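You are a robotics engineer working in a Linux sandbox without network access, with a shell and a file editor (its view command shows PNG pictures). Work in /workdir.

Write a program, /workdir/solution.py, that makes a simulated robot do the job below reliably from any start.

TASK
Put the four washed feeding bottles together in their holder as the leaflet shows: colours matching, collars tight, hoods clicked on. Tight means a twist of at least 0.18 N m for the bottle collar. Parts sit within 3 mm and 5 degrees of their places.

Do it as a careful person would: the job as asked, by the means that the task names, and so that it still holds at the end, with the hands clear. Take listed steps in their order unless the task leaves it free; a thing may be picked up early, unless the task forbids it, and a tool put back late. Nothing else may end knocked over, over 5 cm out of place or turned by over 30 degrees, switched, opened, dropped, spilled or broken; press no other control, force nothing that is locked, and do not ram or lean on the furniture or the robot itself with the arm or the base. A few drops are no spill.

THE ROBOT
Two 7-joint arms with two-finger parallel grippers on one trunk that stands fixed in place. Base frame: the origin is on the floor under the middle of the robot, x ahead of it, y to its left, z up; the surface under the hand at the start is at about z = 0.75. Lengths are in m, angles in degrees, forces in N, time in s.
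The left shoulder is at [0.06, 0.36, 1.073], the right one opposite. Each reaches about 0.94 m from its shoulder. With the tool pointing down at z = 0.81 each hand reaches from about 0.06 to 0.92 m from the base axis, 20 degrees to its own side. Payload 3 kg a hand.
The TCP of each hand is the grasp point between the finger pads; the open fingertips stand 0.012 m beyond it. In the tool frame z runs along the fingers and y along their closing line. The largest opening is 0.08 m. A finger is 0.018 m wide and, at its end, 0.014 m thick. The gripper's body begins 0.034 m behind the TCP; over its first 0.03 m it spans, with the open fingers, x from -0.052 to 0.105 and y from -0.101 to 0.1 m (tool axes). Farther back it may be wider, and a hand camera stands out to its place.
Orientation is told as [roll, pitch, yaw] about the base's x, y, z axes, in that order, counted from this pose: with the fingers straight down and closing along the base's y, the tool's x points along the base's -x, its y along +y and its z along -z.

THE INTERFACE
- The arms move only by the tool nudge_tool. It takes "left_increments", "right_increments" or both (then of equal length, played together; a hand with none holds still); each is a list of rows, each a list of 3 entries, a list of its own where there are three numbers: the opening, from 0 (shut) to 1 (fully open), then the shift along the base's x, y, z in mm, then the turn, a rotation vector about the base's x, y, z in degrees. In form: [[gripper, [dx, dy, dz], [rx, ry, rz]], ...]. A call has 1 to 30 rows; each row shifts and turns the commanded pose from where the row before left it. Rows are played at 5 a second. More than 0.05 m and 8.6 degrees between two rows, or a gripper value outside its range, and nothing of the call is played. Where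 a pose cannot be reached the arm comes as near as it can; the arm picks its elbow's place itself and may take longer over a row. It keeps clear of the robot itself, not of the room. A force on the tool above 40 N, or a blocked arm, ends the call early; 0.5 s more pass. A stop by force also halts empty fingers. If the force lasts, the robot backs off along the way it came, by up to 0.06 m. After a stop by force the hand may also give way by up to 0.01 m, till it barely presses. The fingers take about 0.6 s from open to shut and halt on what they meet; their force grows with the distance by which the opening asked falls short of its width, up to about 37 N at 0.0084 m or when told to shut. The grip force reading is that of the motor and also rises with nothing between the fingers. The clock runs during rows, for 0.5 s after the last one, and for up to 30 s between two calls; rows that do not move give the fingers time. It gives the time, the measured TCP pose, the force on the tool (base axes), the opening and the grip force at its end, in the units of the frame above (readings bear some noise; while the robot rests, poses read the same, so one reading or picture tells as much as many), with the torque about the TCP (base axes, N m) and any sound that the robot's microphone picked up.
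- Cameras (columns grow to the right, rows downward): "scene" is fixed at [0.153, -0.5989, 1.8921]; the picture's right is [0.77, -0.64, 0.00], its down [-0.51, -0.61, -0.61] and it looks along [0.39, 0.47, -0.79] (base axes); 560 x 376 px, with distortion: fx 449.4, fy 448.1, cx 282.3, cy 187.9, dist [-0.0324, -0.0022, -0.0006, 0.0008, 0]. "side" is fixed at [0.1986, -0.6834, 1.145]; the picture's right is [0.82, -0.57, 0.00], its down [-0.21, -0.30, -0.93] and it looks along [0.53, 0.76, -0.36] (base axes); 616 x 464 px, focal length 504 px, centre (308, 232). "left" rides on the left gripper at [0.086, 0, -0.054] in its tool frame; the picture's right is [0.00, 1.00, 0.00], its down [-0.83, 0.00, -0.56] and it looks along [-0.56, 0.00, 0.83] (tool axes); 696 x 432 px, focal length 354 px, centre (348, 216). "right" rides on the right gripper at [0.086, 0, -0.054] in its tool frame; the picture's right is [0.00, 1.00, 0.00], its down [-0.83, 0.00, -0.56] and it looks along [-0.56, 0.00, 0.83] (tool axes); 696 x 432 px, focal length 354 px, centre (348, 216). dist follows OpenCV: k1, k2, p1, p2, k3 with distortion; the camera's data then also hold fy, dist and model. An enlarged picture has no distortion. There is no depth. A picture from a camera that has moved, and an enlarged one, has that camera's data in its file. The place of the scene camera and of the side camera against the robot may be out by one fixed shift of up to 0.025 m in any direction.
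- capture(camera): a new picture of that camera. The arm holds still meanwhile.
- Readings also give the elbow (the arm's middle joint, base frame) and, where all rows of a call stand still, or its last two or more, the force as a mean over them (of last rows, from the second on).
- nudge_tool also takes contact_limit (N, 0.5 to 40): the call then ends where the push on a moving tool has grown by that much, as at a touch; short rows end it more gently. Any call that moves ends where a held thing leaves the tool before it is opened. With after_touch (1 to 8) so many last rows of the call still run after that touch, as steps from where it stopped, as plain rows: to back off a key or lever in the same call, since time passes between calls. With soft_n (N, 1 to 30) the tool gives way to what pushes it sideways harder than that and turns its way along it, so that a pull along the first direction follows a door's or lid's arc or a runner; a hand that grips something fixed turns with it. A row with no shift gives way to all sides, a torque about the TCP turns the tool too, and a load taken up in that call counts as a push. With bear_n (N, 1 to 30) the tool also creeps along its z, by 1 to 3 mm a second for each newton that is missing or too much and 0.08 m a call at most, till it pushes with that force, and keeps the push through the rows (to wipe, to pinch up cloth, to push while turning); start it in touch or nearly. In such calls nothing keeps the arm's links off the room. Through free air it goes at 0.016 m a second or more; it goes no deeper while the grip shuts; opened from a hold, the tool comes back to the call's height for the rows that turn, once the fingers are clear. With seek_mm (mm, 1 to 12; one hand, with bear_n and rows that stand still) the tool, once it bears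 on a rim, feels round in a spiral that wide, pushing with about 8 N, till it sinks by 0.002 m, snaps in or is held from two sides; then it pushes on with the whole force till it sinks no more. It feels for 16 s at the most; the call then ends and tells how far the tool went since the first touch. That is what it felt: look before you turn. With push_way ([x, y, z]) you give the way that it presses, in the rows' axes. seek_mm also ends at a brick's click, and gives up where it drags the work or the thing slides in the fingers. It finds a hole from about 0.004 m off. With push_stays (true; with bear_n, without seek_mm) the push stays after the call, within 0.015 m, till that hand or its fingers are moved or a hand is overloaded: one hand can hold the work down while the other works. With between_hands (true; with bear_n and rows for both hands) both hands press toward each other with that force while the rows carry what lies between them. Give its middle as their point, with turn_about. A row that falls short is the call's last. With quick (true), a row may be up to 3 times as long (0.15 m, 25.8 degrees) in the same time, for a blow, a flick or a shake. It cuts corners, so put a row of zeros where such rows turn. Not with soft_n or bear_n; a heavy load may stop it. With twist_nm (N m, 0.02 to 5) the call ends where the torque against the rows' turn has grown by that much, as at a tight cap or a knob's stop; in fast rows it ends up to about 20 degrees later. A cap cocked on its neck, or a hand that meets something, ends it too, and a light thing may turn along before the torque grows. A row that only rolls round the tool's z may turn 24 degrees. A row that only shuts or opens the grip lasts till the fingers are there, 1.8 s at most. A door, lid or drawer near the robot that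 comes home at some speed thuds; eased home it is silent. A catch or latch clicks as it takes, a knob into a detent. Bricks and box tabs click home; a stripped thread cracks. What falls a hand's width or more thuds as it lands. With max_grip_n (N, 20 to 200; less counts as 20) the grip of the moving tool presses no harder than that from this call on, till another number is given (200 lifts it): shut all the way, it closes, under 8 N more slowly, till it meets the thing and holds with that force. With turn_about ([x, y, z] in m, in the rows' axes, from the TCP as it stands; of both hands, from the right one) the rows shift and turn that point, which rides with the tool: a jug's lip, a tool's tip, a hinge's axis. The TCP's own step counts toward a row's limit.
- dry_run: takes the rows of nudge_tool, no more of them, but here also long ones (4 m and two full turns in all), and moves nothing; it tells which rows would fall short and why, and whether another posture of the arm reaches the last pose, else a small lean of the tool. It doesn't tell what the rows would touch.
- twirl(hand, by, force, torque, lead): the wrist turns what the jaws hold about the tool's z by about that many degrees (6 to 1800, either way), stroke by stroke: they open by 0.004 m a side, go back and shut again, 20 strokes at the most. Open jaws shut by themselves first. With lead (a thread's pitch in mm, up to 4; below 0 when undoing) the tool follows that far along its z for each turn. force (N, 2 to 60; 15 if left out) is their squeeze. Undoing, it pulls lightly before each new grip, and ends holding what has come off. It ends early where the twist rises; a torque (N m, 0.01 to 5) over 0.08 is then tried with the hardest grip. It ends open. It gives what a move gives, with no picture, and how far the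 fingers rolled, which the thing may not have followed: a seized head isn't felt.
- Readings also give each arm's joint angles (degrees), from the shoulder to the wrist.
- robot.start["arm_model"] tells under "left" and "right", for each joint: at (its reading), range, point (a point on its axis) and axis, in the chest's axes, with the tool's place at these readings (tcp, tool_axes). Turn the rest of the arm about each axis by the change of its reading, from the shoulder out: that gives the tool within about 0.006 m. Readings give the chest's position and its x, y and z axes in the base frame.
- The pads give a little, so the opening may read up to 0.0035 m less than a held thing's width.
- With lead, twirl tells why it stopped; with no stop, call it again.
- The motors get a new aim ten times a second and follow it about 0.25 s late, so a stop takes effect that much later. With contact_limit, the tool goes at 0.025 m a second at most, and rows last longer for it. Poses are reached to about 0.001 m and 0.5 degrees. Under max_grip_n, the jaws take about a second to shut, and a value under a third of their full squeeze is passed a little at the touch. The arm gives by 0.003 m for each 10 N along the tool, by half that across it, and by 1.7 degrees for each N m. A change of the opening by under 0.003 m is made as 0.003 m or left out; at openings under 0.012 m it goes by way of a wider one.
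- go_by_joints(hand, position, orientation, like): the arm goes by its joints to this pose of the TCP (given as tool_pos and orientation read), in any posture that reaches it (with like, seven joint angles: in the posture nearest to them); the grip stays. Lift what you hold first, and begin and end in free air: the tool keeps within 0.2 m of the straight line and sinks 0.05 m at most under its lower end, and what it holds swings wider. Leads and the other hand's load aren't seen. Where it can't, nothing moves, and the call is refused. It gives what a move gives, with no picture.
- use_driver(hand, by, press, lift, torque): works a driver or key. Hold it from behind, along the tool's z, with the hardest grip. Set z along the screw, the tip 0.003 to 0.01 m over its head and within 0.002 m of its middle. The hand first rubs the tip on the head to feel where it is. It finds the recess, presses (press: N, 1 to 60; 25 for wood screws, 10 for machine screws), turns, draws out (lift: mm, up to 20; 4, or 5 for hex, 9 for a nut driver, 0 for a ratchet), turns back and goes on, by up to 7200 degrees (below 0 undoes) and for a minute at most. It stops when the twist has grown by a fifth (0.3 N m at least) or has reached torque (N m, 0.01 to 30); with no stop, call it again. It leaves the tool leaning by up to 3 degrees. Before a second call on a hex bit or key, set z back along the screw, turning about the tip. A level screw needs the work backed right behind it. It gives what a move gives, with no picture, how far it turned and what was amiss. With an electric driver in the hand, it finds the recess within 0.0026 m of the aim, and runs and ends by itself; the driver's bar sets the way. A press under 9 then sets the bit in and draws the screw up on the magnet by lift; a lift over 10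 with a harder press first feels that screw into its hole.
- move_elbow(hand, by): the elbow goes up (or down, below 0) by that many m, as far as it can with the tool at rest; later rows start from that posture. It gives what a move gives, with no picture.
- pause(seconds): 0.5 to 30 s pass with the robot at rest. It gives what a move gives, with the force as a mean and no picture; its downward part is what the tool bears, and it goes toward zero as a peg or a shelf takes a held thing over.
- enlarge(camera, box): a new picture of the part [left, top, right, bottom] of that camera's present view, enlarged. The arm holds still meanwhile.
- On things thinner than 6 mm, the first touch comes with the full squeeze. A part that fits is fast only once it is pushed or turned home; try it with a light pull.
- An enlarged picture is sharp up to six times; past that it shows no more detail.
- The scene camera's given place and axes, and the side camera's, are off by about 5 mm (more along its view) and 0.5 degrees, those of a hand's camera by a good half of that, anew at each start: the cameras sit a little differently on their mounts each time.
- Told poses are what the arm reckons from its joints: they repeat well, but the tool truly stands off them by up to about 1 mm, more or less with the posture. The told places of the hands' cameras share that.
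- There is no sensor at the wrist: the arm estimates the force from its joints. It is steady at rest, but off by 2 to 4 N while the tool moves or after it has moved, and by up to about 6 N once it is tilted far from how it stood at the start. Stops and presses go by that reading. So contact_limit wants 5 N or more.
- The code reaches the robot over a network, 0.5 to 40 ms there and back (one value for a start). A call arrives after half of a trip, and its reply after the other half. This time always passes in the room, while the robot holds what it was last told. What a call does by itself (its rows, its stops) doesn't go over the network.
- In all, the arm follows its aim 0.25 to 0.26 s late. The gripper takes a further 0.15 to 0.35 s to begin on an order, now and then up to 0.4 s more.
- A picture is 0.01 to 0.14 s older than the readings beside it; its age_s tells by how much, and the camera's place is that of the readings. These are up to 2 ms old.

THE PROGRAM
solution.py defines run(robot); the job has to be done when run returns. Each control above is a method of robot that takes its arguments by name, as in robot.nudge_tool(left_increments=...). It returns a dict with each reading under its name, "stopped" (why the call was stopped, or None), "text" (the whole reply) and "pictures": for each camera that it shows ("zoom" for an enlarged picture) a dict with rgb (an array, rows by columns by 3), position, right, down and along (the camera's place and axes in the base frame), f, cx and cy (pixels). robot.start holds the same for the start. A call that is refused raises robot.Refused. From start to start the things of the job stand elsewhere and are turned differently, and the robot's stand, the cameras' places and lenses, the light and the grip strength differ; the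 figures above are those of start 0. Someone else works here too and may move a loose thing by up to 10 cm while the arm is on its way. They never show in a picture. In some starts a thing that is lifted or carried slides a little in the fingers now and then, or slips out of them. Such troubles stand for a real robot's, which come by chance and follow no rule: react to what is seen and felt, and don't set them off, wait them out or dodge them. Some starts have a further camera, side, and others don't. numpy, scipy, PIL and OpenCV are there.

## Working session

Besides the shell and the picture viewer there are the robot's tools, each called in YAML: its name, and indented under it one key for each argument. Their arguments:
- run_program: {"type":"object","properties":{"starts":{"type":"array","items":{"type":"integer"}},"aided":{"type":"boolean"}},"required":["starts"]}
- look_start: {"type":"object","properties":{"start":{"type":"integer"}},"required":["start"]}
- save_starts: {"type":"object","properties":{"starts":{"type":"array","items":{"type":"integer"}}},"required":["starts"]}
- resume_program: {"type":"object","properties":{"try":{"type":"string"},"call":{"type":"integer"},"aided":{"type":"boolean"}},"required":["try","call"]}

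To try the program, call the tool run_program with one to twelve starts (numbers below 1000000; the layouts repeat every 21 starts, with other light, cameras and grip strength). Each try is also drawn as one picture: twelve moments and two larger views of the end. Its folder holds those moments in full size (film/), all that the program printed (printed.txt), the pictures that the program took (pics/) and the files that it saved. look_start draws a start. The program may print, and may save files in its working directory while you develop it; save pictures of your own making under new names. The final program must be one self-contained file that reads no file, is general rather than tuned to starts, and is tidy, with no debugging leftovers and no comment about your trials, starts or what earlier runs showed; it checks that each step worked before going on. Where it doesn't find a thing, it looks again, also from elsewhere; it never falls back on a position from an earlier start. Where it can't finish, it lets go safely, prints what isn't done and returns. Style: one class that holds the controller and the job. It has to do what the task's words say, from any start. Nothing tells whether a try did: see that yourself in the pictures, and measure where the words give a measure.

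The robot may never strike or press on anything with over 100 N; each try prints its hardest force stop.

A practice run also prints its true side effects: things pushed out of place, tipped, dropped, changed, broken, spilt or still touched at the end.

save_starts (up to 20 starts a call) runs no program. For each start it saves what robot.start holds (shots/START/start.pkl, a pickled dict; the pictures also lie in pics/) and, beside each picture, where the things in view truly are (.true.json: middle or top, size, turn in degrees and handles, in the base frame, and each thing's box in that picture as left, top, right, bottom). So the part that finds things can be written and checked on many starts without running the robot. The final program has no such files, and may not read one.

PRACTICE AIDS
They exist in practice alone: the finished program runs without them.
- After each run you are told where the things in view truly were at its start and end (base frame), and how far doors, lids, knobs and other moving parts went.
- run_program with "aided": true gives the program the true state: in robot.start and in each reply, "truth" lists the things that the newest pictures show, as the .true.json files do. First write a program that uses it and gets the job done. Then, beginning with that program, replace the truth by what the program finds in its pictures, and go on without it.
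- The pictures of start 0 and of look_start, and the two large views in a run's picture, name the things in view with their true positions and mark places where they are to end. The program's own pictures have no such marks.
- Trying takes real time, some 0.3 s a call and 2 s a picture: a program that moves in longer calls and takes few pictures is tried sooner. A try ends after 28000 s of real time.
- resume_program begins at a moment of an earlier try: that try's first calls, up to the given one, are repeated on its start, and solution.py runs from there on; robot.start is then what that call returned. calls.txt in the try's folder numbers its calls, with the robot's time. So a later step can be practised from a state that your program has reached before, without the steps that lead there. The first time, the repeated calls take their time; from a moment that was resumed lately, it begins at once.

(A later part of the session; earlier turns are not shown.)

run_program:
  starts: [342,345,348,349,356,336,340,341,344,351]
  aided: true

```text
start 342: the program ran to its end; ended at 1319 s after 688 calls; force stops 0; side effects: none; picture: runs/040_start342/film.png
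truly, at the start (base frame, m): bottle holder middle [0.582, -0.021, 0.767], turned -70.0 degrees; feeding bottle middle [0.526, 0.368, 0.814], turned 54.0 degrees; vent tube middle [0.451, 0.218, 0.77], turned -136.0 degrees; rubber teat middle [0.415, -0.238, 0.777], turned -90.0 degrees; feeding bottle middle [0.421, 0.321, 0.814], turned -93.0 degrees; vent tube middle [0.55, 0.257, 0.77], turned 97.0 degrees; rubber teat middle [0.534, -0.474, 0.769], turned 115.0 degrees; feeding bottle middle [0.684, 0.382, 0.814], turned -40.0 degrees; vent tube middle [0.544, 0.181, 0.768], turned 179.0 degrees; rubber teat middle [0.415, -0.397, 0.777], turned -85.0 degrees; feeding bottle middle [0.495, 0.293, 0.814], turned -90.0 degrees; vent tube middle [0.706, 0.258, 0.791], turned -64.0 degrees; rubber teat middle [0.687, -0.244, 0.777], turned -1.0 degrees; bottle collar middle [0.676, -0.463, 0.764], turned -93.0 degrees; bottle hood middle [0.655, -0.398, 0.781], turned -90.0 degrees; bottle collar middle [0.709, -0.323, 0.765], turned 24.0 degrees
truly, at the end (base frame, m): bottle holder middle [0.59, -0.032, 0.767], turned -70.0 degrees; feeding bottle middle [0.55, 0.078, 0.816], turned 53.0 degrees; vent tube middle [0.55, 0.078, 0.847], turned -96.0 degrees; rubber teat middle [0.597, -0.067, 0.899], turned -90.0 degrees; feeding bottle middle [0.578, 0.005, 0.816], turned -108.0 degrees; vent tube middle [0.604, -0.068, 0.847], turned 108.0 degrees; rubber teat middle [0.577, 0.005, 0.894], turned 159.0 degrees; feeding bottle middle [0.604, -0.068, 0.816], turned -40.0 degrees; vent tube middle [0.63, -0.142, 0.847], turned -166.0 degrees; rubber teat middle [0.415, -0.397, 0.777], turned -85.0 degrees; feeding bottle middle [0.63, -0.142, 0.816], turned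 -151.0 degrees; vent tube middle [0.577, 0.005, 0.847], turned -63.0 degrees; rubber teat middle [0.55, 0.078, 0.894], turned -7.0 degrees; bottle collar middle [0.676, -0.463, 0.764], turned -93.0 degrees; bottle hood middle [0.655, -0.398, 0.781], turned -90.0 degrees; bottle collar middle [0.709, -0.323, 0.765], turned 24.0 degrees
[402 t716] Setback: the teat does not sit right on the yellow place
[437 t764] Setback: a tube is not to be seen
[473 t842] Setback: a tube is not to be seen
[508 t920] Setback: a tube is not to be seen
[544 t998] Setback: a tube is not to be seen
[580 t1081] Setback: a tube is not to be seen
[616 t1160] Setback: a tube is not to be seen
[652 t1240] Setback: a tube is not to be seen
[688 t1319] Setback: a tube is not to be seen
[688 t1319] Traceback (most recent call last):
  File "solution.py", line 2022, in run
    try: job.run()
         ~~~~~~~^^
  Fil

start 345: the program ran to its end; ended at 2126 s after 1147 calls; force stops 0; side effects: none; picture: runs/040_start345/film.png
truly, at the start (base frame, m): bottle holder middle [0.73, -0.021, 0.767], turned -95.0 degrees; feeding bottle middle [0.655, 0.292, 0.814], turned -32.0 degrees; vent tube middle [0.749, 0.22, 0.77], turned 39.0 degrees; rubber teat middle [0.565, -0.238, 0.777], turned -90.0 degrees; feeding bottle middle [0.57, 0.283, 0.814], turned -87.0 degrees; vent tube middle [0.654, 0.197, 0.807], turned -87.0 degrees; rubber teat middle [0.645, -0.238, 0.777], turned -90.0 degrees; feeding bottle middle [0.8, 0.34, 0.814], turned 98.0 degrees; vent tube middle [0.549, 0.345, 0.77], turned -166.0 degrees; rubber teat middle [0.681, -0.472, 0.769], turned -132.0 degrees; feeding bottle middle [0.664, 0.377, 0.814], turned 140.0 degrees; vent tube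 middle [0.906, 0.189, 0.762], turned 77.0 degrees; rubber teat middle [0.854, -0.241, 0.775], turned 136.0 degrees; bottle collar middle [0.645, -0.315, 0.768], turned -90.0 degrees; bottle hood middle [0.828, -0.442, 0.78], turned -131.0 degrees; bottle collar middle [0.835, -0.308, 0.768], turned 1.0 degrees
truly, at the end (base frame, m): bottle holder middle [0.731, -0.04, 0.767], turned -91.0 degrees; feeding bottle middle [0.733, 0.076, 0.816], turned 168.0 degrees; vent tube middle [0.73, -0.079, 0.847], turned -31.0 degrees; rubber teat middle [0.73, -0.079, 0.894], turned 108.0 degrees; feeding bottle middle [0.731, 0.0, 0.816], turned 128.0 degrees; vent tube middle [0.732, 0.076, 0.847], turned 111.0 degrees; rubber teat middle [0.729, -0.157, 0.894], turned 113.0 degrees; feeding bottle middle [0.73, -0.079, 0.816], turned -78.0 degrees; vent tube middle [0.731, 0.0, 0.847], turned -43.0 degrees; rubber teat middle [0.732, 0.0, 0.894], turned 76.0 degrees; feeding bottle middle [0.729, -0.157, 0.816], turned -111.0 degrees; vent tube middle [0.729, -0.157, 0.847], turned 82.0 degrees; rubber teat middle [0.732, 0.076, 0.894], turned -14.0 degrees; bottle collar middle [0.733, 0.076, 0.871], turned -126.0 degrees; bottle hood middle [0.733, 0.076, 0.898], turned -113.0 degrees; bottle collar middle [0.731, 0.0, 0.871], turned -34.0 degrees
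[232 t433] Setback: the left hand missed the white tube
[326 t610] Setback: the holder is not where it was
[403 t766] Setback: the tube does not sit right on the green place
[984 t1848] Setback: the yellow hood is not where it was
[1147 t2126] All four bottles are put together.

start 348: the program ran to its end; ended at 1260 s after 647 calls; force stops 0; side effects: none; picture: runs/040_start348/film.png
truly, at the start (base frame, m): bottle holder middle [0.652, 0.082, 0.767], turned -87.0 degrees; feeding bottle middle [0.619, 0.505, 0.814], turned 13.0 degrees; vent tube middle [0.574, 0.417, 0.77], turned -114.0 degrees; rubber teat middle [0.512, -0.141, 0.777], turned -89.0 degrees; feeding bottle middle [0.485, 0.443, 0.814], turned -53.0 degrees; vent tube middle [0.605, 0.345, 0.77], turned -114.0 degrees; rubber teat middle [0.568, -0.142, 0.777], turned -164.0 degrees; feeding bottle middle [0.791, 0.245, 0.806], turned 141.0 degrees; vent tube middle [0.688, 0.308, 0.77], turned 122.0 degrees; rubber teat middle [0.672, -0.139, 0.777], turned -89.0 degrees; feeding bottle middle [0.633, 0.419, 0.814], turned -11.0 degrees; vent tube middle [0.809, 0.497, 0.767], turned -59.0 degrees; rubber teat middle [0.735, -0.115, 0.777], turned 30.0 degrees; bottle collar middle [0.593, -0.217, 0.768], turned -89.0 degrees; bottle hood middle [0.793, -0.336, 0.779], turned 73.0 degrees; bottle collar middle [0.79, -0.245, 0.768], turned -127.0 degrees
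truly, at the end (base frame, m): bottle holder middle [0.652, 0.082, 0.767], turned -87.0 degrees; feeding bottle middle [0.646, 0.2, 0.816], turned 13.0 degrees; vent tube middle [0.654, 0.044, 0.847], turned -65.0 degrees; rubber teat middle [0.512, -0.141, 0.777], turned -89.0 degrees; feeding bottle middle [0.651, 0.121, 0.816], turned -53.0 degrees; vent tube middle [0.646, 0.2, 0.847], turned -88.0 degrees; rubber teat middle [0.568, -0.142, 0.777], turned -164.0 degrees; feeding bottle middle [0.655, 0.044, 0.816], turned 127.0 degrees; vent tube middle [0.688, 0.308, 0.77], turned 122.0 degrees; rubber teat middle [0.672, -0.139, 0.777], turned -89.0 degrees; feeding bottle middle [0.659, -0.035, 0.816], turned -11.0 degrees; vent tube middle [0.65, 0.121, 0.847], turned -33.0 degrees; rubber teat middle [0.735, -0.115, 0.777], turned 30.0 degrees; bottle collar middle [0.593, -0.217, 0.768], turned -89.0 degrees; bottle hood middle [0.793, -0.336, 0.779], turned 73.0 degrees; bottle collar middle [0.79, -0.245, 0.768], turned -127.0 degrees
[252 t462] Setback: the left hand missed the white tube
[302 t563] Setback: the left hand missed the white tube
[352 t666] Setback: the left hand missed the white tube
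[402 t767] Setback: the left hand missed the white tube
[452 t870] Setback: the left hand missed the white tube
[502 t972] Setback: the left hand missed the white tube
[550 t1068] Setback: the left hand missed the white tube
[598 t1165] Setback: the left hand missed the white tube
[647 t1260] Setback: the left hand missed the white tube
[647 t1260] Traceback (most recent call last):
  File "solution.py", line 2022, in run
    try: job.run()
         ~~~~~~~^^
  Fil

start 349: the program ran to its end; ended at 1748 s after 946 calls; force stops 0; side effects: none; picture: runs/040_start349/film.png
truly, at the start (base frame, m): bottle holder middle [0.618, -0.015, 0.767], turned -97.0 degrees; feeding bottle middle [0.62, 0.331, 0.814], turned -155.0 degrees; vent tube middle [0.491, 0.21, 0.77], turned 30.0 degrees; rubber teat middle [0.426, -0.235, 0.777], turned -6.0 degrees; feeding bottle middle [0.469, 0.279, 0.814], turned 8.0 degrees; vent tube middle [0.557, 0.321, 0.77], turned -53.0 degrees; rubber teat middle [0.527, -0.249, 0.777], turned 81.0 degrees; feeding bottle middle [0.727, 0.387, 0.814], turned -126.0 degrees; vent tube middle [0.599, 0.234, 0.77], turned -32.0 degrees; rubber teat middle [0.625, -0.238, 0.777], turned -90.0 degrees; feeding bottle middle [0.49, 0.396, 0.814], turned -15.0 degrees; vent tube middle [0.749, 0.224, 0.791], turned -176.0 degrees; rubber teat middle [0.913, -0.379, 0.769], turned 33.0 degrees; bottle collar middle [0.522, -0.344, 0.768], turned 92.0 degrees; bottle hood middle [0.725, -0.417, 0.781], turned 67.0 degrees; bottle collar middle [0.82, -0.339, 0.76], turned -116.0 degrees
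truly, at the end (base frame, m): bottle holder middle [0.63, -0.025, 0.767], turned -92.0 degrees; feeding bottle middle [0.635, 0.091, 0.816], turned 48.0 degrees; vent tube middle [0.628, -0.065, 0.847], turned 32.0 degrees; rubber teat middle [0.632, 0.013, 0.894], turned -156.0 degrees; feeding bottle middle [0.631, 0.013, 0.816], turned -136.0 degrees; vent tube middle [0.635, 0.091, 0.847], turned 170.0 degrees; rubber teat middle [0.625, -0.143, 0.894], turned -90.0 degrees; feeding bottle middle [0.628, -0.064, 0.816], turned -172.0 degrees; vent tube middle [0.625, -0.143, 0.847], turned -149.0 degrees; rubber teat middle [0.629, -0.064, 0.894], turned -148.0 degrees; feeding bottle middle [0.625, -0.142, 0.816], turned 167.0 degrees; vent tube middle [0.631, 0.013, 0.847], turned 24.0 degrees; rubber teat middle [0.635, 0.091, 0.894], turned -131.0 degrees; bottle collar middle [0.635, 0.091, 0.871], turned 58.0 degrees; bottle hood middle [0.635, 0.091, 0.898], turned 112.0 degrees; bottle collar middle [0.631, 0.013, 0.871], turned -121.0 degrees
[946 t1748] All four bottles are put together.

start 356: the program ran to its end; ended at 1388 s after 725 calls; force stops 0; side effects: none; picture: runs/040_start356/film.png
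truly, at the start (base frame, m): bottle holder middle [0.762, 0.121, 0.767], turned -93.0 degrees; feeding bottle middle [0.767, 0.524, 0.814], turned -170.0 degrees; vent tube middle [0.634, 0.364, 0.77], turned 2.0 degrees; rubber teat middle [0.604, -0.231, 0.777], turned 38.0 degrees; feeding bottle middle [0.606, 0.493, 0.814], turned -37.0 degrees; vent tube middle [0.564, 0.425, 0.765], turned -40.0 degrees; rubber teat middle [0.875, -0.31, 0.773], turned 86.0 degrees; feeding bottle middle [0.921, 0.415, 0.806], turned -82.0 degrees; vent tube middle [0.688, 0.554, 0.766], turned -47.0 degrees; rubber teat middle [0.564, -0.089, 0.774], turned -48.0 degrees; feeding bottle middle [0.68, 0.444, 0.814], turned -88.0 degrees; vent tube middle [0.844, 0.463, 0.77], turned -149.0 degrees; rubber teat middle [0.824, -0.086, 0.777], turned -30.0 degrees; bottle collar middle [0.689, -0.137, 0.768], turned 32.0 degrees; bottle hood middle [0.947, -0.225, 0.773], turned -106.0 degrees; bottle collar middle [0.849, -0.23, 0.768], turned -35.0 degrees
truly, at the end (base frame, m): bottle holder middle [0.742, 0.1, 0.767], turned -85.0 degrees; feeding bottle middle [0.732, 0.217, 0.816], turned -173.0 degrees; vent tube middle [0.732, 0.217, 0.847], turned -5.0 degrees; rubber teat middle [0.751, -0.016, 0.894], turned 29.0 degrees; feeding bottle middle [0.739, 0.139, 0.816], turned -7.0 degrees; vent tube middle [0.751, -0.016, 0.847], turned 120.0 degrees; rubber teat middle [0.875, -0.31, 0.773], turned 86.0 degrees; feeding bottle middle [0.746, 0.062, 0.816], turned -141.0 degrees; vent tube middle [0.746, 0.061, 0.847], turned -16.0 degrees; rubber teat middle [0.732, 0.217, 0.894], turned -35.0 degrees; feeding bottle middle [0.751, -0.016, 0.816], turned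 -85.0 degrees; vent tube middle [0.739, 0.139, 0.847], turned 150.0 degrees; rubber teat middle [0.748, 0.067, 0.9], turned -31.0 degrees; bottle collar middle [0.689, -0.137, 0.768], turned 32.0 degrees; bottle hood middle [0.947, -0.225, 0.773], turned -106.0 degrees; bottle collar middle [0.849, -0.23, 0.768], turned -35.0 degrees
[293 t539] Setback: the white tube is not where it was
[380 t705] Setback: the teat is not in the left hand
[509 t919] Setback: the teat does not sit right on the yellow place
[545 t973] Setback: a tube is not to be seen
[581 t1057] Setback: a tube is not to be seen
[617 t1140] Setback: a tube is not to be seen
[653 t1223] Setback: a tube is not to be seen
[689 t1308] Setback: a tube is not to be seen
[725 t1388] Setback: a tube is not to be seen
[725 t1388] Traceback (most recent call last):
  File "solution.py", line 2022, in run
    try: job.run()
         ~~~~~~~^^
  Fil

start 336: the program ran to its end; ended at 1980 s after 1094 calls; force stops 0; side effects: none; picture: runs/040_start336/film.png
truly, at the start (base frame, m): bottle holder middle [0.67, 0.135, 0.767], turned -91.0 degrees; feeding bottle middle [0.649, 0.405, 0.814], turned -91.0 degrees; vent tube middle [0.478, 0.368, 0.77], turned -18.0 degrees; rubber teat middle [0.533, -0.115, 0.777], turned -67.0 degrees; feeding bottle middle [0.641, 0.533, 0.814], turned 18.0 degrees; vent tube middle [0.469, 0.466, 0.77], turned -167.0 degrees; rubber teat middle [0.466, -0.079, 0.774], turned -61.0 degrees; feeding bottle middle [0.763, 0.415, 0.814], turned 48.0 degrees; vent tube middle [0.514, 0.43, 0.77], turned -55.0 degrees; rubber teat middle [0.675, -0.088, 0.777], turned -90.0 degrees; feeding bottle middle [0.567, 0.517, 0.814], turned -90.0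 degrees; vent tube middle [0.73, 0.535, 0.77], turned 35.0 degrees; rubber teat middle [0.835, -0.153, 0.769], turned -93.0 degrees; bottle collar middle [0.605, -0.134, 0.768], turned 13.0 degrees; bottle hood middle [0.741, -0.071, 0.781], turned 103.0 degrees; bottle collar middle [0.943, -0.267, 0.76], turned -126.0 degrees
truly, at the end (base frame, m): bottle holder middle [0.67, 0.125, 0.767], turned -88.0 degrees; feeding bottle middle [0.665, 0.241, 0.816], turned 106.0 degrees; vent tube middle [0.671, 0.085, 0.847], turned -161.0 degrees; rubber teat middle [0.674, 0.008, 0.894], turned 132.0 degrees; feeding bottle middle [0.667, 0.163, 0.816], turned -142.0 degrees; rubber teat middle [0.665, 0.241, 0.894], turned 167.0 degrees; feeding bottle middle [0.671, 0.085, 0.816], turned -105.0 degrees; vent tube middle [0.674, 0.008, 0.847], turned -168.0 degrees; rubber teat middle [0.668, 0.163, 0.894], turned 106.0 degrees; feeding bottle middle [0.674, 0.008, 0.816], turned 128.0 degrees; vent tube middle [0.664, 0.241, 0.847], turned -163.0 degrees; rubber teat middle [0.671, 0.085, 0.894], turned 108.0 degrees; bottle collar middle [0.665, 0.241, 0.871], turned -9.0 degrees; bottle hood middle [0.665, 0.241, 0.898], turned 28.0 degrees; bottle collar middle [0.667, 0.163, 0.871], turned -66.0 degrees; bottle hood middle [0.667, 0.163, 0.898], turned -84.0 degrees
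[148 t246] Setback: the bottle is not in the left hand
[314 t571] Setback: the white tube is not where it was
[747 t1334] Setback: the teat does not show on the blue bottle
[1094 t1980] All four bottles are put together.

start 340: the program ran to its end; ended at 1649 s after 926 calls; force stops 0; side effects: none; picture: runs/040_start340/film.png
truly, at the start (base frame, m): bottle holder middle [0.529, 0.026, 0.767], turned -73.0 degrees; feeding bottle middle [0.4, 0.441, 0.814], turned -35.0 degrees; vent tube middle [0.578, 0.336, 0.77], turned -15.0 degrees; rubber teat middle [0.415, -0.188, 0.777], turned -90.0 degrees; feeding bottle middle [0.386, 0.297, 0.814], turned 123.0 degrees; vent tube middle [0.468, 0.4, 0.77], turned 52.0 degrees; rubber teat middle [0.385, -0.424, 0.769], turned 19.0 degrees; feeding bottle middle [0.661, 0.392, 0.814], turned -11.0 degrees; vent tube middle [0.476, 0.3, 0.77], turned 114.0 degrees; rubber teat middle [0.584, -0.417, 0.769], turned -94.0 degrees; feeding bottle middle [0.571, 0.412, 0.814], turned -63.0 degrees; vent tube middle [0.632, 0.204, 0.765], turned -163.0 degrees; rubber teat middle [0.818, -0.352, 0.769], turned -16.0 degrees; bottle collar middle [0.495, -0.265, 0.768], turned -90.0 degrees; bottle hood middle [0.655, -0.348, 0.781], turned -90.0 degrees; bottle collar middle [0.663, -0.197, 0.768], turned -158.0 degrees
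truly, at the end (base frame, m): bottle holder middle [0.53, 0.028, 0.767], turned -77.0 degrees; feeding bottle middle [0.503, 0.142, 0.816], turned 161.0 degrees; vent tube middle [0.503, 0.142, 0.847], turned 99.0 degrees; rubber teat middle [0.539, -0.011, 0.894], turned 105.0 degrees; feeding bottle middle [0.52, 0.066, 0.816], turned -67.0 degrees; vent tube middle [0.556, -0.087, 0.847], turned -50.0 degrees; rubber teat middle [0.556, -0.086, 0.894], turned -30.0 degrees; feeding bottle middle [0.539, -0.01, 0.816], turned -167.0 degrees; vent tube middle [0.52, 0.066, 0.847], turned -173.0 degrees; rubber teat middle [0.503, 0.143, 0.894], turned 98.0 degrees; feeding bottle middle [0.556, -0.086, 0.816], turned -140.0 degrees; vent tube middle [0.539, -0.011, 0.847], turned -15.0 degrees; rubber teat middle [0.52, 0.066, 0.894], turned -175.0 degrees; bottle collar middle [0.503, 0.142, 0.871], turned -145.0 degrees; bottle hood middle [0.503, 0.142, 0.898], turned -89.0 degrees; bottle collar middle [0.52, 0.066, 0.871], turned 167.0 degrees
[926 t1649] All four bottles are put together.

start 341: the program ran to its end; ended at 2208 s after 1155 calls; force stops 0; side effects: none; picture: runs/040_start341/film.png
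truly, at the start (base frame, m): bottle holder middle [0.613, 0.084, 0.767], turned -95.0 degrees; feeding bottle middle [0.48, 0.493, 0.814], turned 56.0 degrees; vent tube middle [0.405, 0.437, 0.77], turned -49.0 degrees; rubber teat middle [0.465, -0.131, 0.777], turned -31.0 degrees; feeding bottle middle [0.401, 0.362, 0.814], turned 95.0 degrees; vent tube middle [0.578, 0.391, 0.77], turned 104.0 degrees; rubber teat middle [0.505, -0.322, 0.777], turned -91.0 degrees; feeding bottle middle [0.662, 0.422, 0.814], turned 75.0 degrees; vent tube middle [0.608, 0.314, 0.77], turned -7.0 degrees; rubber teat middle [0.575, -0.138, 0.777], turned -90.0 degrees; feeding bottle middle [0.506, 0.345, 0.814], turned -30.0 degrees; vent tube middle [0.712, 0.32, 0.767], turned -121.0 degrees; rubber teat middle [0.808, -0.293, 0.769], turned -11.0 degrees; bottle collar middle [0.495, -0.215, 0.768], turned -90.0 degrees; bottle hood middle [0.814, -0.21, 0.773], turned -72.0 degrees; bottle collar middle [0.655, -0.215, 0.768], turned -90.0 degrees
truly, at the end (base frame, m): bottle holder middle [0.615, 0.073, 0.767], turned -87.0 degrees; feeding bottle middle [0.609, 0.19, 0.816], turned 119.0 degrees; vent tube middle [0.619, -0.043, 0.847], turned 73.0 degrees; rubber teat middle [0.61, 0.19, 0.894], turned 33.0 degrees; feeding bottle middle [0.613, 0.112, 0.816], turned -48.0 degrees; vent tube middle [0.609, 0.19, 0.847], turned -177.0 degrees; rubber teat middle [0.613, 0.112, 0.894], turned 113.0 degrees; feeding bottle middle [0.616, 0.035, 0.816], turned 21.0 degrees; vent tube middle [0.614, 0.112, 0.847], turned -24.0 degrees; rubber teat middle [0.619, -0.044, 0.894], turned 102.0 degrees; feeding bottle middle [0.619, -0.044, 0.816], turned 168.0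 degrees; vent tube middle [0.616, 0.035, 0.847], turned 95.0 degrees; rubber teat middle [0.616, 0.035, 0.894], turned -65.0 degrees; bottle collar middle [0.609, 0.19, 0.871], turned 155.0 degrees; bottle hood middle [0.609, 0.19, 0.898], turned -73.0 degrees; bottle collar middle [0.613, 0.112, 0.871], turned -95.0 degrees
[209 t394] Setback: the left hand missed the white tube
[379 t745] Setback: the left hand has no room at the white tube
[489 t974] Setback: the amber teat is not where it was
[1155 t2208] All four bottles are put together.

start 344: the program ran to its end; ended at 1691 s after 929 calls; force stops 0; side effects: none; picture: runs/040_start344/film.png
truly, at the start (base frame, m): bottle holder middle [0.615, -0.022, 0.767], turned -92.0 degrees; feeding bottle middle [0.618, 0.378, 0.814], turned 132.0 degrees; vent tube middle [0.442, 0.221, 0.765], turned -98.0 degrees; rubber teat middle [0.487, -0.474, 0.769], turned 161.0 degrees; feeding bottle middle [0.447, 0.343, 0.814], turned 106.0 degrees; vent tube middle [0.556, 0.248, 0.77], turned -51.0 degrees; rubber teat middle [0.514, -0.239, 0.777], turned -12.0 degrees; feeding bottle middle [0.698, 0.381, 0.814], turned 91.0 degrees; vent tube middle [0.551, 0.346, 0.77], turned -41.0 degrees; rubber teat middle [0.589, -0.235, 0.777], turned 148.0 degrees; feeding bottle middle [0.614, 0.253, 0.814], turned 93.0 degrees; vent tube middle [0.782, 0.35, 0.791], turned 108.0 degrees; rubber teat middle [0.696, -0.324, 0.777], turned 106.0 degrees; bottle collar middle [0.538, -0.312, 0.768], turned -89.0 degrees; bottle hood middle [0.739, -0.401, 0.781], turned -13.0 degrees; bottle collar middle [0.814, -0.29, 0.76], turned -168.0 degrees
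truly, at the end (base frame, m): bottle holder middle [0.616, -0.034, 0.767], turned -84.0 degrees; feeding bottle middle [0.603, 0.082, 0.816], turned -26.0 degrees; vent tube middle [0.627, -0.15, 0.847], turned 55.0 degrees; rubber teat middle [0.627, -0.15, 0.894], turned -6.0 degrees; feeding bottle middle [0.611, 0.005, 0.816], turned -86.0 degrees; vent tube middle [0.603, 0.082, 0.847], turned 17.0 degrees; rubber teat middle [0.62, -0.073, 0.894], turned 175.0 degrees; feeding bottle middle [0.62, -0.074, 0.816], turned -74.0 degrees; vent tube middle [0.619, -0.073, 0.847], turned -74.0 degrees; rubber teat middle [0.603, 0.082, 0.894], turned -13.0 degrees; feeding bottle middle [0.627, -0.15, 0.816], turned -68.0 degrees; vent tube middle [0.61, 0.005, 0.847], turned -54.0 degrees; rubber teat middle [0.611, 0.005, 0.894], turned -53.0 degrees; bottle collar middle [0.603, 0.082, 0.871], turned -120.0 degrees; bottle hood middle [0.603, 0.082, 0.898], turned 32.0 degrees; bottle collar middle [0.611, 0.005, 0.871], turned 154.0 degrees
[929 t1691] All four bottles are put together.

start 351: the program ran to its end; ended at 1921 s after 1037 calls; force stops 0; side effects: none; picture: runs/040_start351/film.png
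truly, at the start (base frame, m): bottle holder middle [0.667, 0.137, 0.767], turned -92.0 degrees; feeding bottle middle [0.499, 0.488, 0.814], turned -118.0 degrees; vent tube middle [0.473, 0.329, 0.767], turned 170.0 degrees; rubber teat middle [0.494, -0.091, 0.777], turned -87.0 degrees; feeding bottle middle [0.578, 0.55, 0.814], turned -41.0 degrees; vent tube middle [0.696, 0.551, 0.769], turned -34.0 degrees; rubber teat middle [0.575, -0.321, 0.769], turned 136.0 degrees; feeding bottle middle [0.869, 0.54, 0.775], turned -83.0 degrees; vent tube middle [0.699, 0.404, 0.77], turned 15.0 degrees; rubber teat middle [0.508, -0.236, 0.777], turned -169.0 degrees; feeding bottle middle [0.551, 0.397, 0.814], turned -122.0 degrees; vent tube middle [0.759, 0.328, 0.791], turned -60.0 degrees; rubber teat middle [0.734, -0.079, 0.777], turned -87.0 degrees; bottle collar middle [0.636, -0.173, 0.768], turned -161.0 degrees; bottle hood middle [0.875, -0.152, 0.773], turned 48.0 degrees; bottle collar middle [0.789, -0.23, 0.766], turned -162.0 degrees
truly, at the end (base frame, m): bottle holder middle [0.667, 0.126, 0.767], turned -93.0 degrees; feeding bottle middle [0.672, 0.242, 0.816], turned 126.0 degrees; vent tube middle [0.669, 0.164, 0.847], turned 9.0 degrees; rubber teat middle [0.668, 0.164, 0.894], turned 108.0 degrees; feeding bottle middle [0.669, 0.164, 0.816], turned 158.0 degrees; vent tube middle [0.672, 0.242, 0.847], turned -175.0 degrees; rubber teat middle [0.662, 0.009, 0.894], turned -26.0 degrees; feeding bottle middle [0.666, 0.087, 0.816], turned 135.0 degrees; vent tube middle [0.662, 0.009, 0.847], turned 0.0 degrees; rubber teat middle [0.666, 0.087, 0.894], turned 134.0 degrees; feeding bottle middle [0.662, 0.009, 0.816], turned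 79.0 degrees; vent tube middle [0.666, 0.087, 0.847], turned -112.0 degrees; rubber teat middle [0.672, 0.242, 0.894], turned 123.0 degrees; bottle collar middle [0.672, 0.242, 0.871], turned 155.0 degrees; bottle hood middle [0.672, 0.242, 0.898], turned 63.0 degrees; bottle collar middle [0.669, 0.164, 0.871], turned -169.0 degrees
[293 t559] Setback: the tube is not in the right hand
[1037 t1921] All four bottles are put together.
```

```bash
cd /workdir; for r in 342 356; do echo == $r; grep -n "does not sit right" runs/040_start$r/log.txt | head -2; done; awk '/^\[3[6-9][0-9] |^\[4[0-3][0-9] |weak|Setback/' runs/040_start342/log.txt | cut -c1-260 | sed -n 1,70p
```

```text
== 342
142:Setback: the teat does not sit right on the yellow place
== 356
160:Setback: the teat does not sit right on the yellow place
   weak: []
[361 t657]    held d[ 0.2  0.4 -0.1] da[-0.2 -0.4  0. ] q0.60 w0.0215 f3.9  ERR [0.1 0.3 0.7] tilt 1
[361 t657]    stack blue [577.5   5.3 760. ] d[0.1 0.2 0. ] off-ring [0.4 0.3] q [0.48, 0.46, 0.27]  ERR [0.5 0.3 0. ] tilt 0
[364 t662]    down [1.  0.3 1.3] F [-1.0, 3.0, 1.2] tilt 1
[366 t665]    down [-0.8 -0.1 -0.2] F [-0.3, 0.8, -0.1] tilt 1
[371 t670]    stack blue [577.9   4.9 760. ] d[ 0.5 -0.4  0. ] off-ring [0.6 0.2] q [0.52, 0.5, 0.23]  ERR [-0.1 -0.1  0. ] tilt 0
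[371 t670]    seated teat/amber [577.3   5.4 875.3] t0 q0.56 off [-0.7  0.6  0.3]  ERR [0.3 0.4 0. ] tilt 0
[371 t670] STEP teat wall 1875 cpu 259
[371 t670]  take right teat/amber [ 415.3 -237.7  758. ] t1 q0.67 slant -15 w0.025
[373 t678]    posture right [70.7, 18.5, -40.0, 99.1, 12.4, 66.8, 72.4] [-5.6, -50.0, -0.3, 149.5, -0.3, 80.5, -5.7]
[382 t693]    down [-0.4 -0.5 -0.7] F [-0.7, 1.3, 0.9] tilt 15
[383 t694]    seen teat/amber [ 415.6 -237.9  758.2] t0 q0.74 moved [ 0.4 -0.4  0.2]  ERR [ 0.6  0.1 -0.1] tilt 0 tool [-0.3, -15.1, 164.7] w 0.0219 2.6
[386 t696]    held d[ 2.7 -0.2 -1.7] da[-0.   2.9  0. ] q0.75 w0.0218 f2.9  ERR [ 2.1 -0.4  0.8] tilt 0
[391 t702]    held d[0.2 0.5 0.2] da[-0.1  0.3  0. ] q0.71 w0.0218 f2.8  ERR [ 2.8 -1.   0.6] tilt 3
[391 t702]    stack yellow [604.2 -68.9 760. ] d[-0.1 -0.3  0. ] off-ring [0.2 0.2] q [0.2, 0.5, 0.33]  ERR [ 0.2 -0.9 -0. ] tilt 0
[394 t707]    down [ 0.2 -0.   0.1] F [0.4, 1.0, 2.0] tilt 18
[396 t710]    stop stopped in row 3 (right hand): the force on the tool changed by as much as was asked None [0.6021, -0.0683, 0.9011] F [-0.5, 1.4, -0.9] w 0.0259
[397 t711]    stop stopped in row 3 (right hand): the force on the tool changed by as much as was asked None [0.6031, -0.0676, 0.9013] F [-0.3, 1.8, -0.1] w 0.0259
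[397 t711]    down [1.  0.5 8.7] F [-0.3, 1.8, -0.1] tilt 18
[402 t716]    stack yellow [604.5 -68.1 760. ] d[0.3 0.7 0. ] off-ring [0.2 0.3] q [0.31, 0.58, 0.25]  ERR [ 0.5 -0.1 -0. ] tilt 0
[402 t716]    seated teat/amber [604.4 -68.5 875.3] t1 q0.17 off [-0.2 -0.4  0.3]  ERR [ 7.3 -1.1 -5. ] tilt 24
[402 t716] FAILED
Setback: the teat does not sit right on the yellow place
[421 t748]    posture left [-26.5, -51.8, 14.9, 149.0, 12.1, 82.1, -18.7] [-6.3, -50.2, 0.3, 149.8, 0.2, 80.1, -6.1]
[437 t764] SURVEY [ 0.5911 -0.0323  0.76  ] 4 blocks; wanted [('teat', 'amber'), ('tube', 'white')] cpu 36 [array([-0.2,  0.1,  2.4]), array([ 1.5, -1.8, -0.5])]
   weak: []
[437 t764] STEP tube wall 2132 cpu 301
[437 t764] FAILED
Setback: a tube is not to be seen
[439 t801]    posture right [-19.9, -51.2, 10.2, 149.7, 8.2, 81.0, -14.7] [-6.1, -50.1, 0.1, 149.7, 0.1, 80.2, -6.1]
   weak: []
Setback: a tube is not to be seen
   weak: []
Setback: a tube is not to be seen
   weak: []
Setback: a tube is not to be seen
   weak: []
Setback: a tube is not to be seen
   weak: []
Setback: a tube is not to be seen
   weak: []
Setback: a tube is not to be seen
   weak: []
Setback: a tube is not to be seen
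```

```bash
cd /workdir && awk '/^\[4[7-9][0-9] |^\[5[0-4][0-9] /' runs/040_start356/log.txt | cut -c1-260; echo; awk '/^\[2[2-9][0-9] |^\[3[0-9][0-9] |^\[40[0-9] /' runs/040_start348/log.txt | cut -c1-260
```

```text
[470 t866]    held d[ 0.2 -0.2  0.3] da[-0.   0.5  0. ] q0.65 w0.021 f4.6  ERR [-0.5 -0.3  0.7] tilt 1
[470 t866]    stack green [750.2 -16.7 760. ] d[-2.2  0.1  0. ] off-ring [-0.5  0.3] q [0.59, 0.34, 0.31]  ERR [-0.8 -0.7  0. ] tilt 0
[473 t871]    down [0.  0.  0.5] F [-0.2, -2.1, 3.1] tilt 2
[475 t874]    down [ 0.5  0.  -0.4] F [0.4, -1.2, 2.9] tilt 2
[480 t879]    stack green [750.4 -17.  760. ] d[ 0.2 -0.2  0. ] off-ring [-0.3  0.3] q [0.54, 0.47, 0.18]  ERR [-0.6 -1.   0. ] tilt 0
[480 t879]    seated teat/amber [750.3 -17.  875.2] t0 q0.57 off [-0.2 -0.   0.2]  ERR [-0.8 -0.9 -0. ] tilt 0
[480 t879] STEP teat wall 2183 cpu 303
[480 t879]  take right teat/amber [824.2 -86.7 759. ] t0 q0.66 slant -15 w0.025
[489 t896]    down [-0.   0.5  0.3] F [-0.3, -0.6, 0.3] tilt 16
[490 t897]    seen teat/amber [823.9 -87.6 758.8] t1 q0.71 moved [-0.5 -1.2 -0.1]  ERR [-0.2 -1.9  0.6] tilt 0 tool [-0.4, -15.8, 75.2] w 0.022 2.7
[493 t900]    held d[ 1.5  0.1 -0.5] da[-0.3  3.5  0.1] q0.77 w0.022 f2.0  ERR [-1.2 -2.8  1.1] tilt 0
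[498 t905]    held d[-0.2 -0.   0.1] da[ 0.  -0.3 -0. ] q0.80 w0.022 f2.8  ERR [-0.7 -2.3  0.8] tilt 2
[498 t905]    stack yellow [745.2  60.1 760. ] d[ 0.2 -1.  -0. ] off-ring [ 0.3 -0. ] q [0.37, 0.44, 0.46]  ERR [ 0.2 -1.9  0. ] tilt 0
[501 t910]    down [0.2 0.1 0.2] F [0.1, -1.4, 1.7] tilt 18
[503 t913]    stop stopped in row 4 (right hand): the force on the tool changed by as much as was asked None [0.7446, 0.0618, 0.9014] F [1.0, -1.3, 0.9] w 0.0262
[504 t914]    stop stopped in row 4 (right hand): the force on the tool changed by as much as was asked None [0.7467, 0.0602, 0.9015] F [-0.3, -1.1, 2.4] w 0.0262
[504 t914]    down [ 1.3 -0.6  7.6] F [-0.3, -1.1, 2.4] tilt 18
[509 t919]    stack yellow [745.3  59.8 760. ] d[ 0.1 -0.3  0. ] off-ring [0.3 0.3] q [0.66, 0.5, 0.23]  ERR [-0.7 -2.2  0. ] tilt 0
[509 t919]    seated teat/amber [746.2  61.6 876.6] t0 q0.22 off [0.8 1.8 1.6]  ERR [-1.9 -5.5 -4.7] tilt 22
[509 t919] FAILED
[511 t927]    posture right [-23.0, -51.4, 12.4, 149.4, 9.8, 81.4, -16.7] [-5.6, -49.8, -0.2, 149.5, -0.1, 80.4, -5.8]
[529 t953]    posture right [-32.4, -53.4, 19.1, 149.1, 15.3, 82.9, -22.4] [-5.6, -49.9, -0.2, 149.5, -0.3, 80.4, -5.6]
[545 t973] SURVEY [0.7429 0.1001 0.76  ] 4 blocks; wanted [('teat', 'amber'), ('tube', 'white')] cpu 36 [array([-1.1,  0.8, -3.4]), array([ 1.8,  2.2, -2.2])]
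[545 t973] STEP tube wall 2391 cpu 345
[545 t973] FAILED
[547 t1010]    posture left [-35.6, -54.7, 21.4, 149.2, 17.4, 83.8, -24.9] [-5.5, -50.0, -0.3, 149.6, -0.3, 80.3, -5.5]

[220 t387]    down [ 0.6 -0.3  0.1] F [-1.3, -1.2, -0.3] tilt 32
[223 t392]    seen tube/white [642.4 330.5 763.2] t78 q0.66 moved [ 1.2 -0.1 -0.1]  ERR [0.3 1.6 1.6] tilt 78 tool [-28.3, -14.5, -8.0] w 0.0133 44.8
[226 t394]    held d[2.6 0.1 3.4] da[-0.   2.5 -0. ] q0.41 w0.0133 f44.7  ERR [-0.5 -0.2 -0.1] tilt 78
[233 t402]    held d[0. 0. 0.] da[0. 0. 0.] q0.24 w0.0133 f45.2  ERR [ 0.3 -0.6  2.2] tilt 3
[233 t402]    stack pink [646.4 200.8 760. ] d[ 0.4 -0.7 -0. ] off-ring [ 0. -0.] q [0.0, 0.0]  ERR [0.4 0.8 0. ] tilt 0
[236 t411]    down [ 0.1 -0.8  2.3] F [-1.5, -0.1, 5.6] tilt 58
[241 t417]    stack pink [646.4 201.7 760. ] d[-0.   0.9 -0. ] off-ring [-0.   0.3] q [0.0, 0.85]  ERR [0.4 1.7 0. ] tilt 0
[241 t417]    seated tube/white [646.1 201.  806. ] t1 q0.30 off [-0.2 -0.6 -0. ]  ERR [ 0.5  0.9 -0. ] tilt 0
[241 t417] STEP tube wall 978 cpu 125
[241 t417]  take left tube/white [652.9 288.  763.7] t78 q0.62 slant 90 w0.009000000000000001 MAKESHIFT [0. 1. 0.] low 0.06
[248 t457]    stop stopped in row 4 (left hand): the force on the tool changed by as much as was asked None [0.7043, 0.3158, 0.8414] F [0.8, 1.2, -0.3] w 0.0224
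[249 t458]    stop stopped in row 2 (left hand): the force on the tool changed by as much as was asked None [0.7041, 0.3158, 0.8415] F [1.2, 1.2, -1.0] w 0.0224
[249 t458]    down [-0.5  0.1 16. ] F [1.2, 1.2, -1.0] tilt 17
[252 t462]    seen tube/white [652.2 288.2 763.3] t78 q0.61 moved [-0.7  0.1  0. ]  ERR [-1.7  1.2  1.9] tilt 78 tool [12.4, 11.9, -55.6] w 0.0799 0.1
[252 t462] FAILED
[273 t494]    posture left [-23.8, -51.4, 12.9, 149.3, 10.3, 81.6, -17.3] [-5.7, -49.9, -0.2, 149.5, 0.0, 80.5, -6.0]
[289 t511] SURVEY [0.6526 0.0833 0.76  ] 4 blocks; wanted [] cpu 25 [array([ 1.9,  3.2, -5.1]), array([ 1. ,  2.7, -3. ])]
[289 t511] STEP tube wall 1639 cpu 267
[289 t511]  take left tube/white [653.5 288.  762.8] t78 q0.58 slant 90 w0.009000000000000001 MAKESHIFT [0. 1. 0.] low 0.06
[291 t549]    posture right [-34.7, -54.1, 20.4, 149.1, 17.0, 83.8, -24.1] [-5.7, -50.1, -0.2, 149.6, -0.1, 80.3, -5.6]
[298 t558]    stop stopped in row 4 (left hand): the force on the tool changed by as much as was asked None [0.7046, 0.3153, 0.8412] F [1.5, 0.4, 0.0] w 0.0221
[299 t558]    stop stopped in row 2 (left hand): the force on the tool changed by as much as was asked None [0.7045, 0.3153, 0.8412] F [1.0, 0.7, -0.3] w 0.0221
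[299 t558]    down [-0.3 -0.1 16.1] F [1.0, 0.7, -0.3] tilt 17
[302 t563]    seen tube/white [652.6 287.7 762.8] t78 q0.61 moved [-0.9 -0.3  0. ]  ERR [-1.4  0.9  1.5] tilt 78 tool [12.5, 11.6, -55.6] w 0.0799 0.0
[302 t563] FAILED
[323 t595]    posture left [-35.2, -54.5, 20.8, 149.0, 17.1, 83.8, -24.7] [-6.0, -50.2, 0.1, 149.7, 0.1, 80.3, -6.1]
[339 t613] SURVEY [0.6524 0.0834 0.76  ] 4 blocks; wanted [] cpu 29 [array([ 1.8,  2.9, -5.4]), array([ 1. ,  2.7, -2.9])]
[339 t613] STEP tube wall 2035 cpu 405
[339 t613]  take left tube/white [653.2 288.1 762.6] t78 q0.56 slant 90 w0.009000000000000001 MAKESHIFT [0. 1. 0.] low 0.06
[341 t651]    posture right [-36.5, -54.8, 21.8, 149.0, 18.0, 83.7, -25.3] [-5.8, -50.0, 0.0, 149.6, -0.2, 80.4, -5.5]
[348 t660]    stop stopped in row 4 (left hand): the force on the tool changed by as much as was asked None [0.7047, 0.3153, 0.8409] F [1.3, 1.2, 0.2] w 0.0224
[349 t661]    stop stopped in row 2 (left hand): the force on the tool changed by as much as was asked None [0.7045, 0.3155, 0.841] F [1.0, 1.5, 0.2] w 0.0224
[349 t661]    down [-0.   0.  16.1] F [1.0, 1.5, 0.2] tilt 17
[352 t666]    seen tube/white [652.2 287.8 762.6] t78 q0.57 moved [-0.9 -0.3  0. ]  ERR [-1.7  0.9  1.3] tilt 78 tool [12.3, 11.6, -55.7] w 0.0799 0.1
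[352 t666] FAILED
[373 t697]    posture left [-33.5, -53.8, 19.8, 148.9, 16.3, 83.4, -23.4] [-5.6, -49.9, -0.2, 149.5, -0.2, 80.4, -5.6]
[389 t715] SURVEY [0.6524 0.0834 0.76  ] 4 blocks; wanted [] cpu 28 [array([ 2.6,  3.3, -4.5]), array([ 1. ,  2.7, -2.9])]
[389 t715] STEP tube wall 2436 cpu 542
[389 t715]  take left tube/white [653.3 288.1 762.6] t78 q0.62 slant 90 w0.009000000000000001 MAKESHIFT [0. 1. 0.] low 0.06
[391 t752]    posture right [-36.5, -54.8, 22.2, 148.8, 17.9, 83.8, -25.3] [-5.7, -49.9, -0.2, 149.5, -0.1, 80.4, -6.0]
[398 t762]    stop stopped in row 4 (left hand): the force on the tool changed by as much as was asked None [0.7054, 0.315, 0.8411] F [1.0, 0.6, -0.1] w 0.0221
[399 t763]    stop stopped in row 2 (left hand): the force on the tool changed by as much as was asked None [0.7052, 0.3152, 0.8413] F [0.8, 0.6, 0.1] w 0.0221
[399 t763]    down [-0.2 -0.4 16.6] F [0.8, 0.6, 0.1] tilt 17
[402 t767]    seen tube/white [653.2 287.9 762.3] t78 q0.64 moved [-0.2 -0.3  0. ]  ERR [-0.8  1.   1.1] tilt 78 tool [12.7, 11.4, -55.4] w 0.0799 0.1
[402 t767] FAILED
```

```bash
cd /workdir && cat dev/rp.py dev/vs.py dev/top.py; ./py dev/vs.py 040_start348 245 246 281 283; ls runs/040_start348 | grep -E "v_02[4-9]"
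```

```text
import sys,os; os.environ['OMP_NUM_THREADS']=os.environ['OPENBLAS_NUM_THREADS']='1'
sys.path.insert(0,'/workdir/dev')
from vt import *
import json,copy
def state(run,call):
    S={}
    for f in sorted(glob.glob(f'/workdir/runs/{run}/state_*.pkl')):
        if int(f[-8:-4])<=call: S.update(pickle.load(open(f,'rb')))
    if 'floor' not in S:
        F=[f for f in sorted(glob.glob(f'/workdir/runs/{run}/floor_*.pkl')) if int(f[-8:-4])<=call]
        S['floor']=pickle.load(open(F[-1],'rb')) if F else pickle.load(open(f"/tmp/scene{105+int(run.split('start')[1])%21}.pkl",'rb'))[3]
    return Record(**S)
def view(run,call,S=None):
    S=S or state(run,call); V=pickle.load(open(f'/workdir/runs/{run}/views.pkl','rb'))
    caps=[int(l.split()[0]) for l in open(f'/workdir/runs/{run}/calls.txt') if l.split()[-1]=='capture']
    pics=[f for f in sorted(glob.glob(f'/workdir/runs/{run}/pics/*.png'),key=lambda f:int(f.split('/')[-1].split('_')[0])) if not f.split('/')[-1].startswith('000')]
    f=pics[caps.index(call)-len(caps)]; P=json.load(open(f[:-3]+'json')); P['rgb']=cv2.imread(f)[...,::-1].copy()
    hand,tool,opening=V[call]; v=make_view(P,S.lenses[hand],tool,opening); v.hand=hand; return v
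def things(S):
    R=[s[0] for s in S.stacks.values()]
    return S.loose+S.fixtures+sum(S.stacks.values(),[])+[holder_base(R)]
def nearest(S,p,kind=None): return min([x for x in S.loose if kind in(None,x.kind)],key=lambda x:np.linalg.norm(x.p[:2]-p[:2]))
def d(p): return f"{p.kind}/{p.colour} {(p.p / MM).round(1)} t{tilt_of(p.a):.1f} q{p.quality:.2f}"
def show(ims,n=2,scale=1): sheet(ims,'/tmp/a.png',n,scale)
exec(compile(open('/workdir/src/d_job.py').read(),'/workdir/src/d_job.py','exec'))
def job(run,call):
    j=BottleAssembly.__new__(BottleAssembly); vars(j).update(vars(state(run,call))); return j
import sys; sys.path.insert(0,'/workdir/dev')
from rp import *
run=sys.argv[1]; F={int(f[-8:-4]):f for f in glob.glob(f'/workdir/runs/{run}/v_*.jpg')}
ims=[cv2.imread(F[min(F,key=lambda k:abs(k-int(c)))])[...,::-1] for c in sys.argv[2:]]
show(ims,2,1)
def top(j,c,r=.2,px=700,extra=(),pts=()):
    im=np.full((px,px,3),255,np.uint8); k=px/2/r
    f=lambda P:np.round(np.stack([px/2-(P[...,1]-c[1])*k,px/2-(P[...,0]-c[0])*k],-1)).astype(np.int32)
    yy,xx=np.mgrid[:px,:px]; W=np.stack([c[0]+(px/2-yy)/k,c[1]+(px/2-xx)/k],-1)
    im[floor_under(j.floor,W)>TABLE]=215
    for t in j.things()+list(extra):
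        if t.kind=='box':
            if t.half[0]<.9: cv2.polylines(im,[cv2.convexHull(f(t.points))],True,(0,0,0),1)
            if .2<t.half[0]<.9:
                P=t.p+np.array([[-1,-1,1],[1,-1,1]])*t.half@t.axes; cv2.line(im,tuple(map(int,f(P[0]))),tuple(map(int,f(P[1]))),(0,0,255),2)
            continue
        an=np.linspace(0,6.28,24); C=np.c_[np.cos(an),np.sin(an)]@across(t.a); rims=[t.p+z*t.a+rr*C for rr,z in SHAPES[t.kind].corners]
        for a,b in zip(rims,rims[1:]): cv2.polylines(im,[cv2.convexHull(f(np.vstack([a,b])))],True,(255,0,0) if t.kind=='tube' else (0,140,0),1)
    for P,col in pts:
        for q in f(np.reshape(P,(-1,3))): cv2.circle(im,tuple(map(int,q)),2,col,-1)
    return im
v_0241.jpg
v_0246.jpg
v_0259.jpg
v_0262.jpg
v_0265.jpg
v_0268.jpg
v_0271.jpg
v_0277.jpg
v_0280.jpg
v_0283.jpg
v_0286.jpg
v_0289.jpg
v_0296.jpg
```

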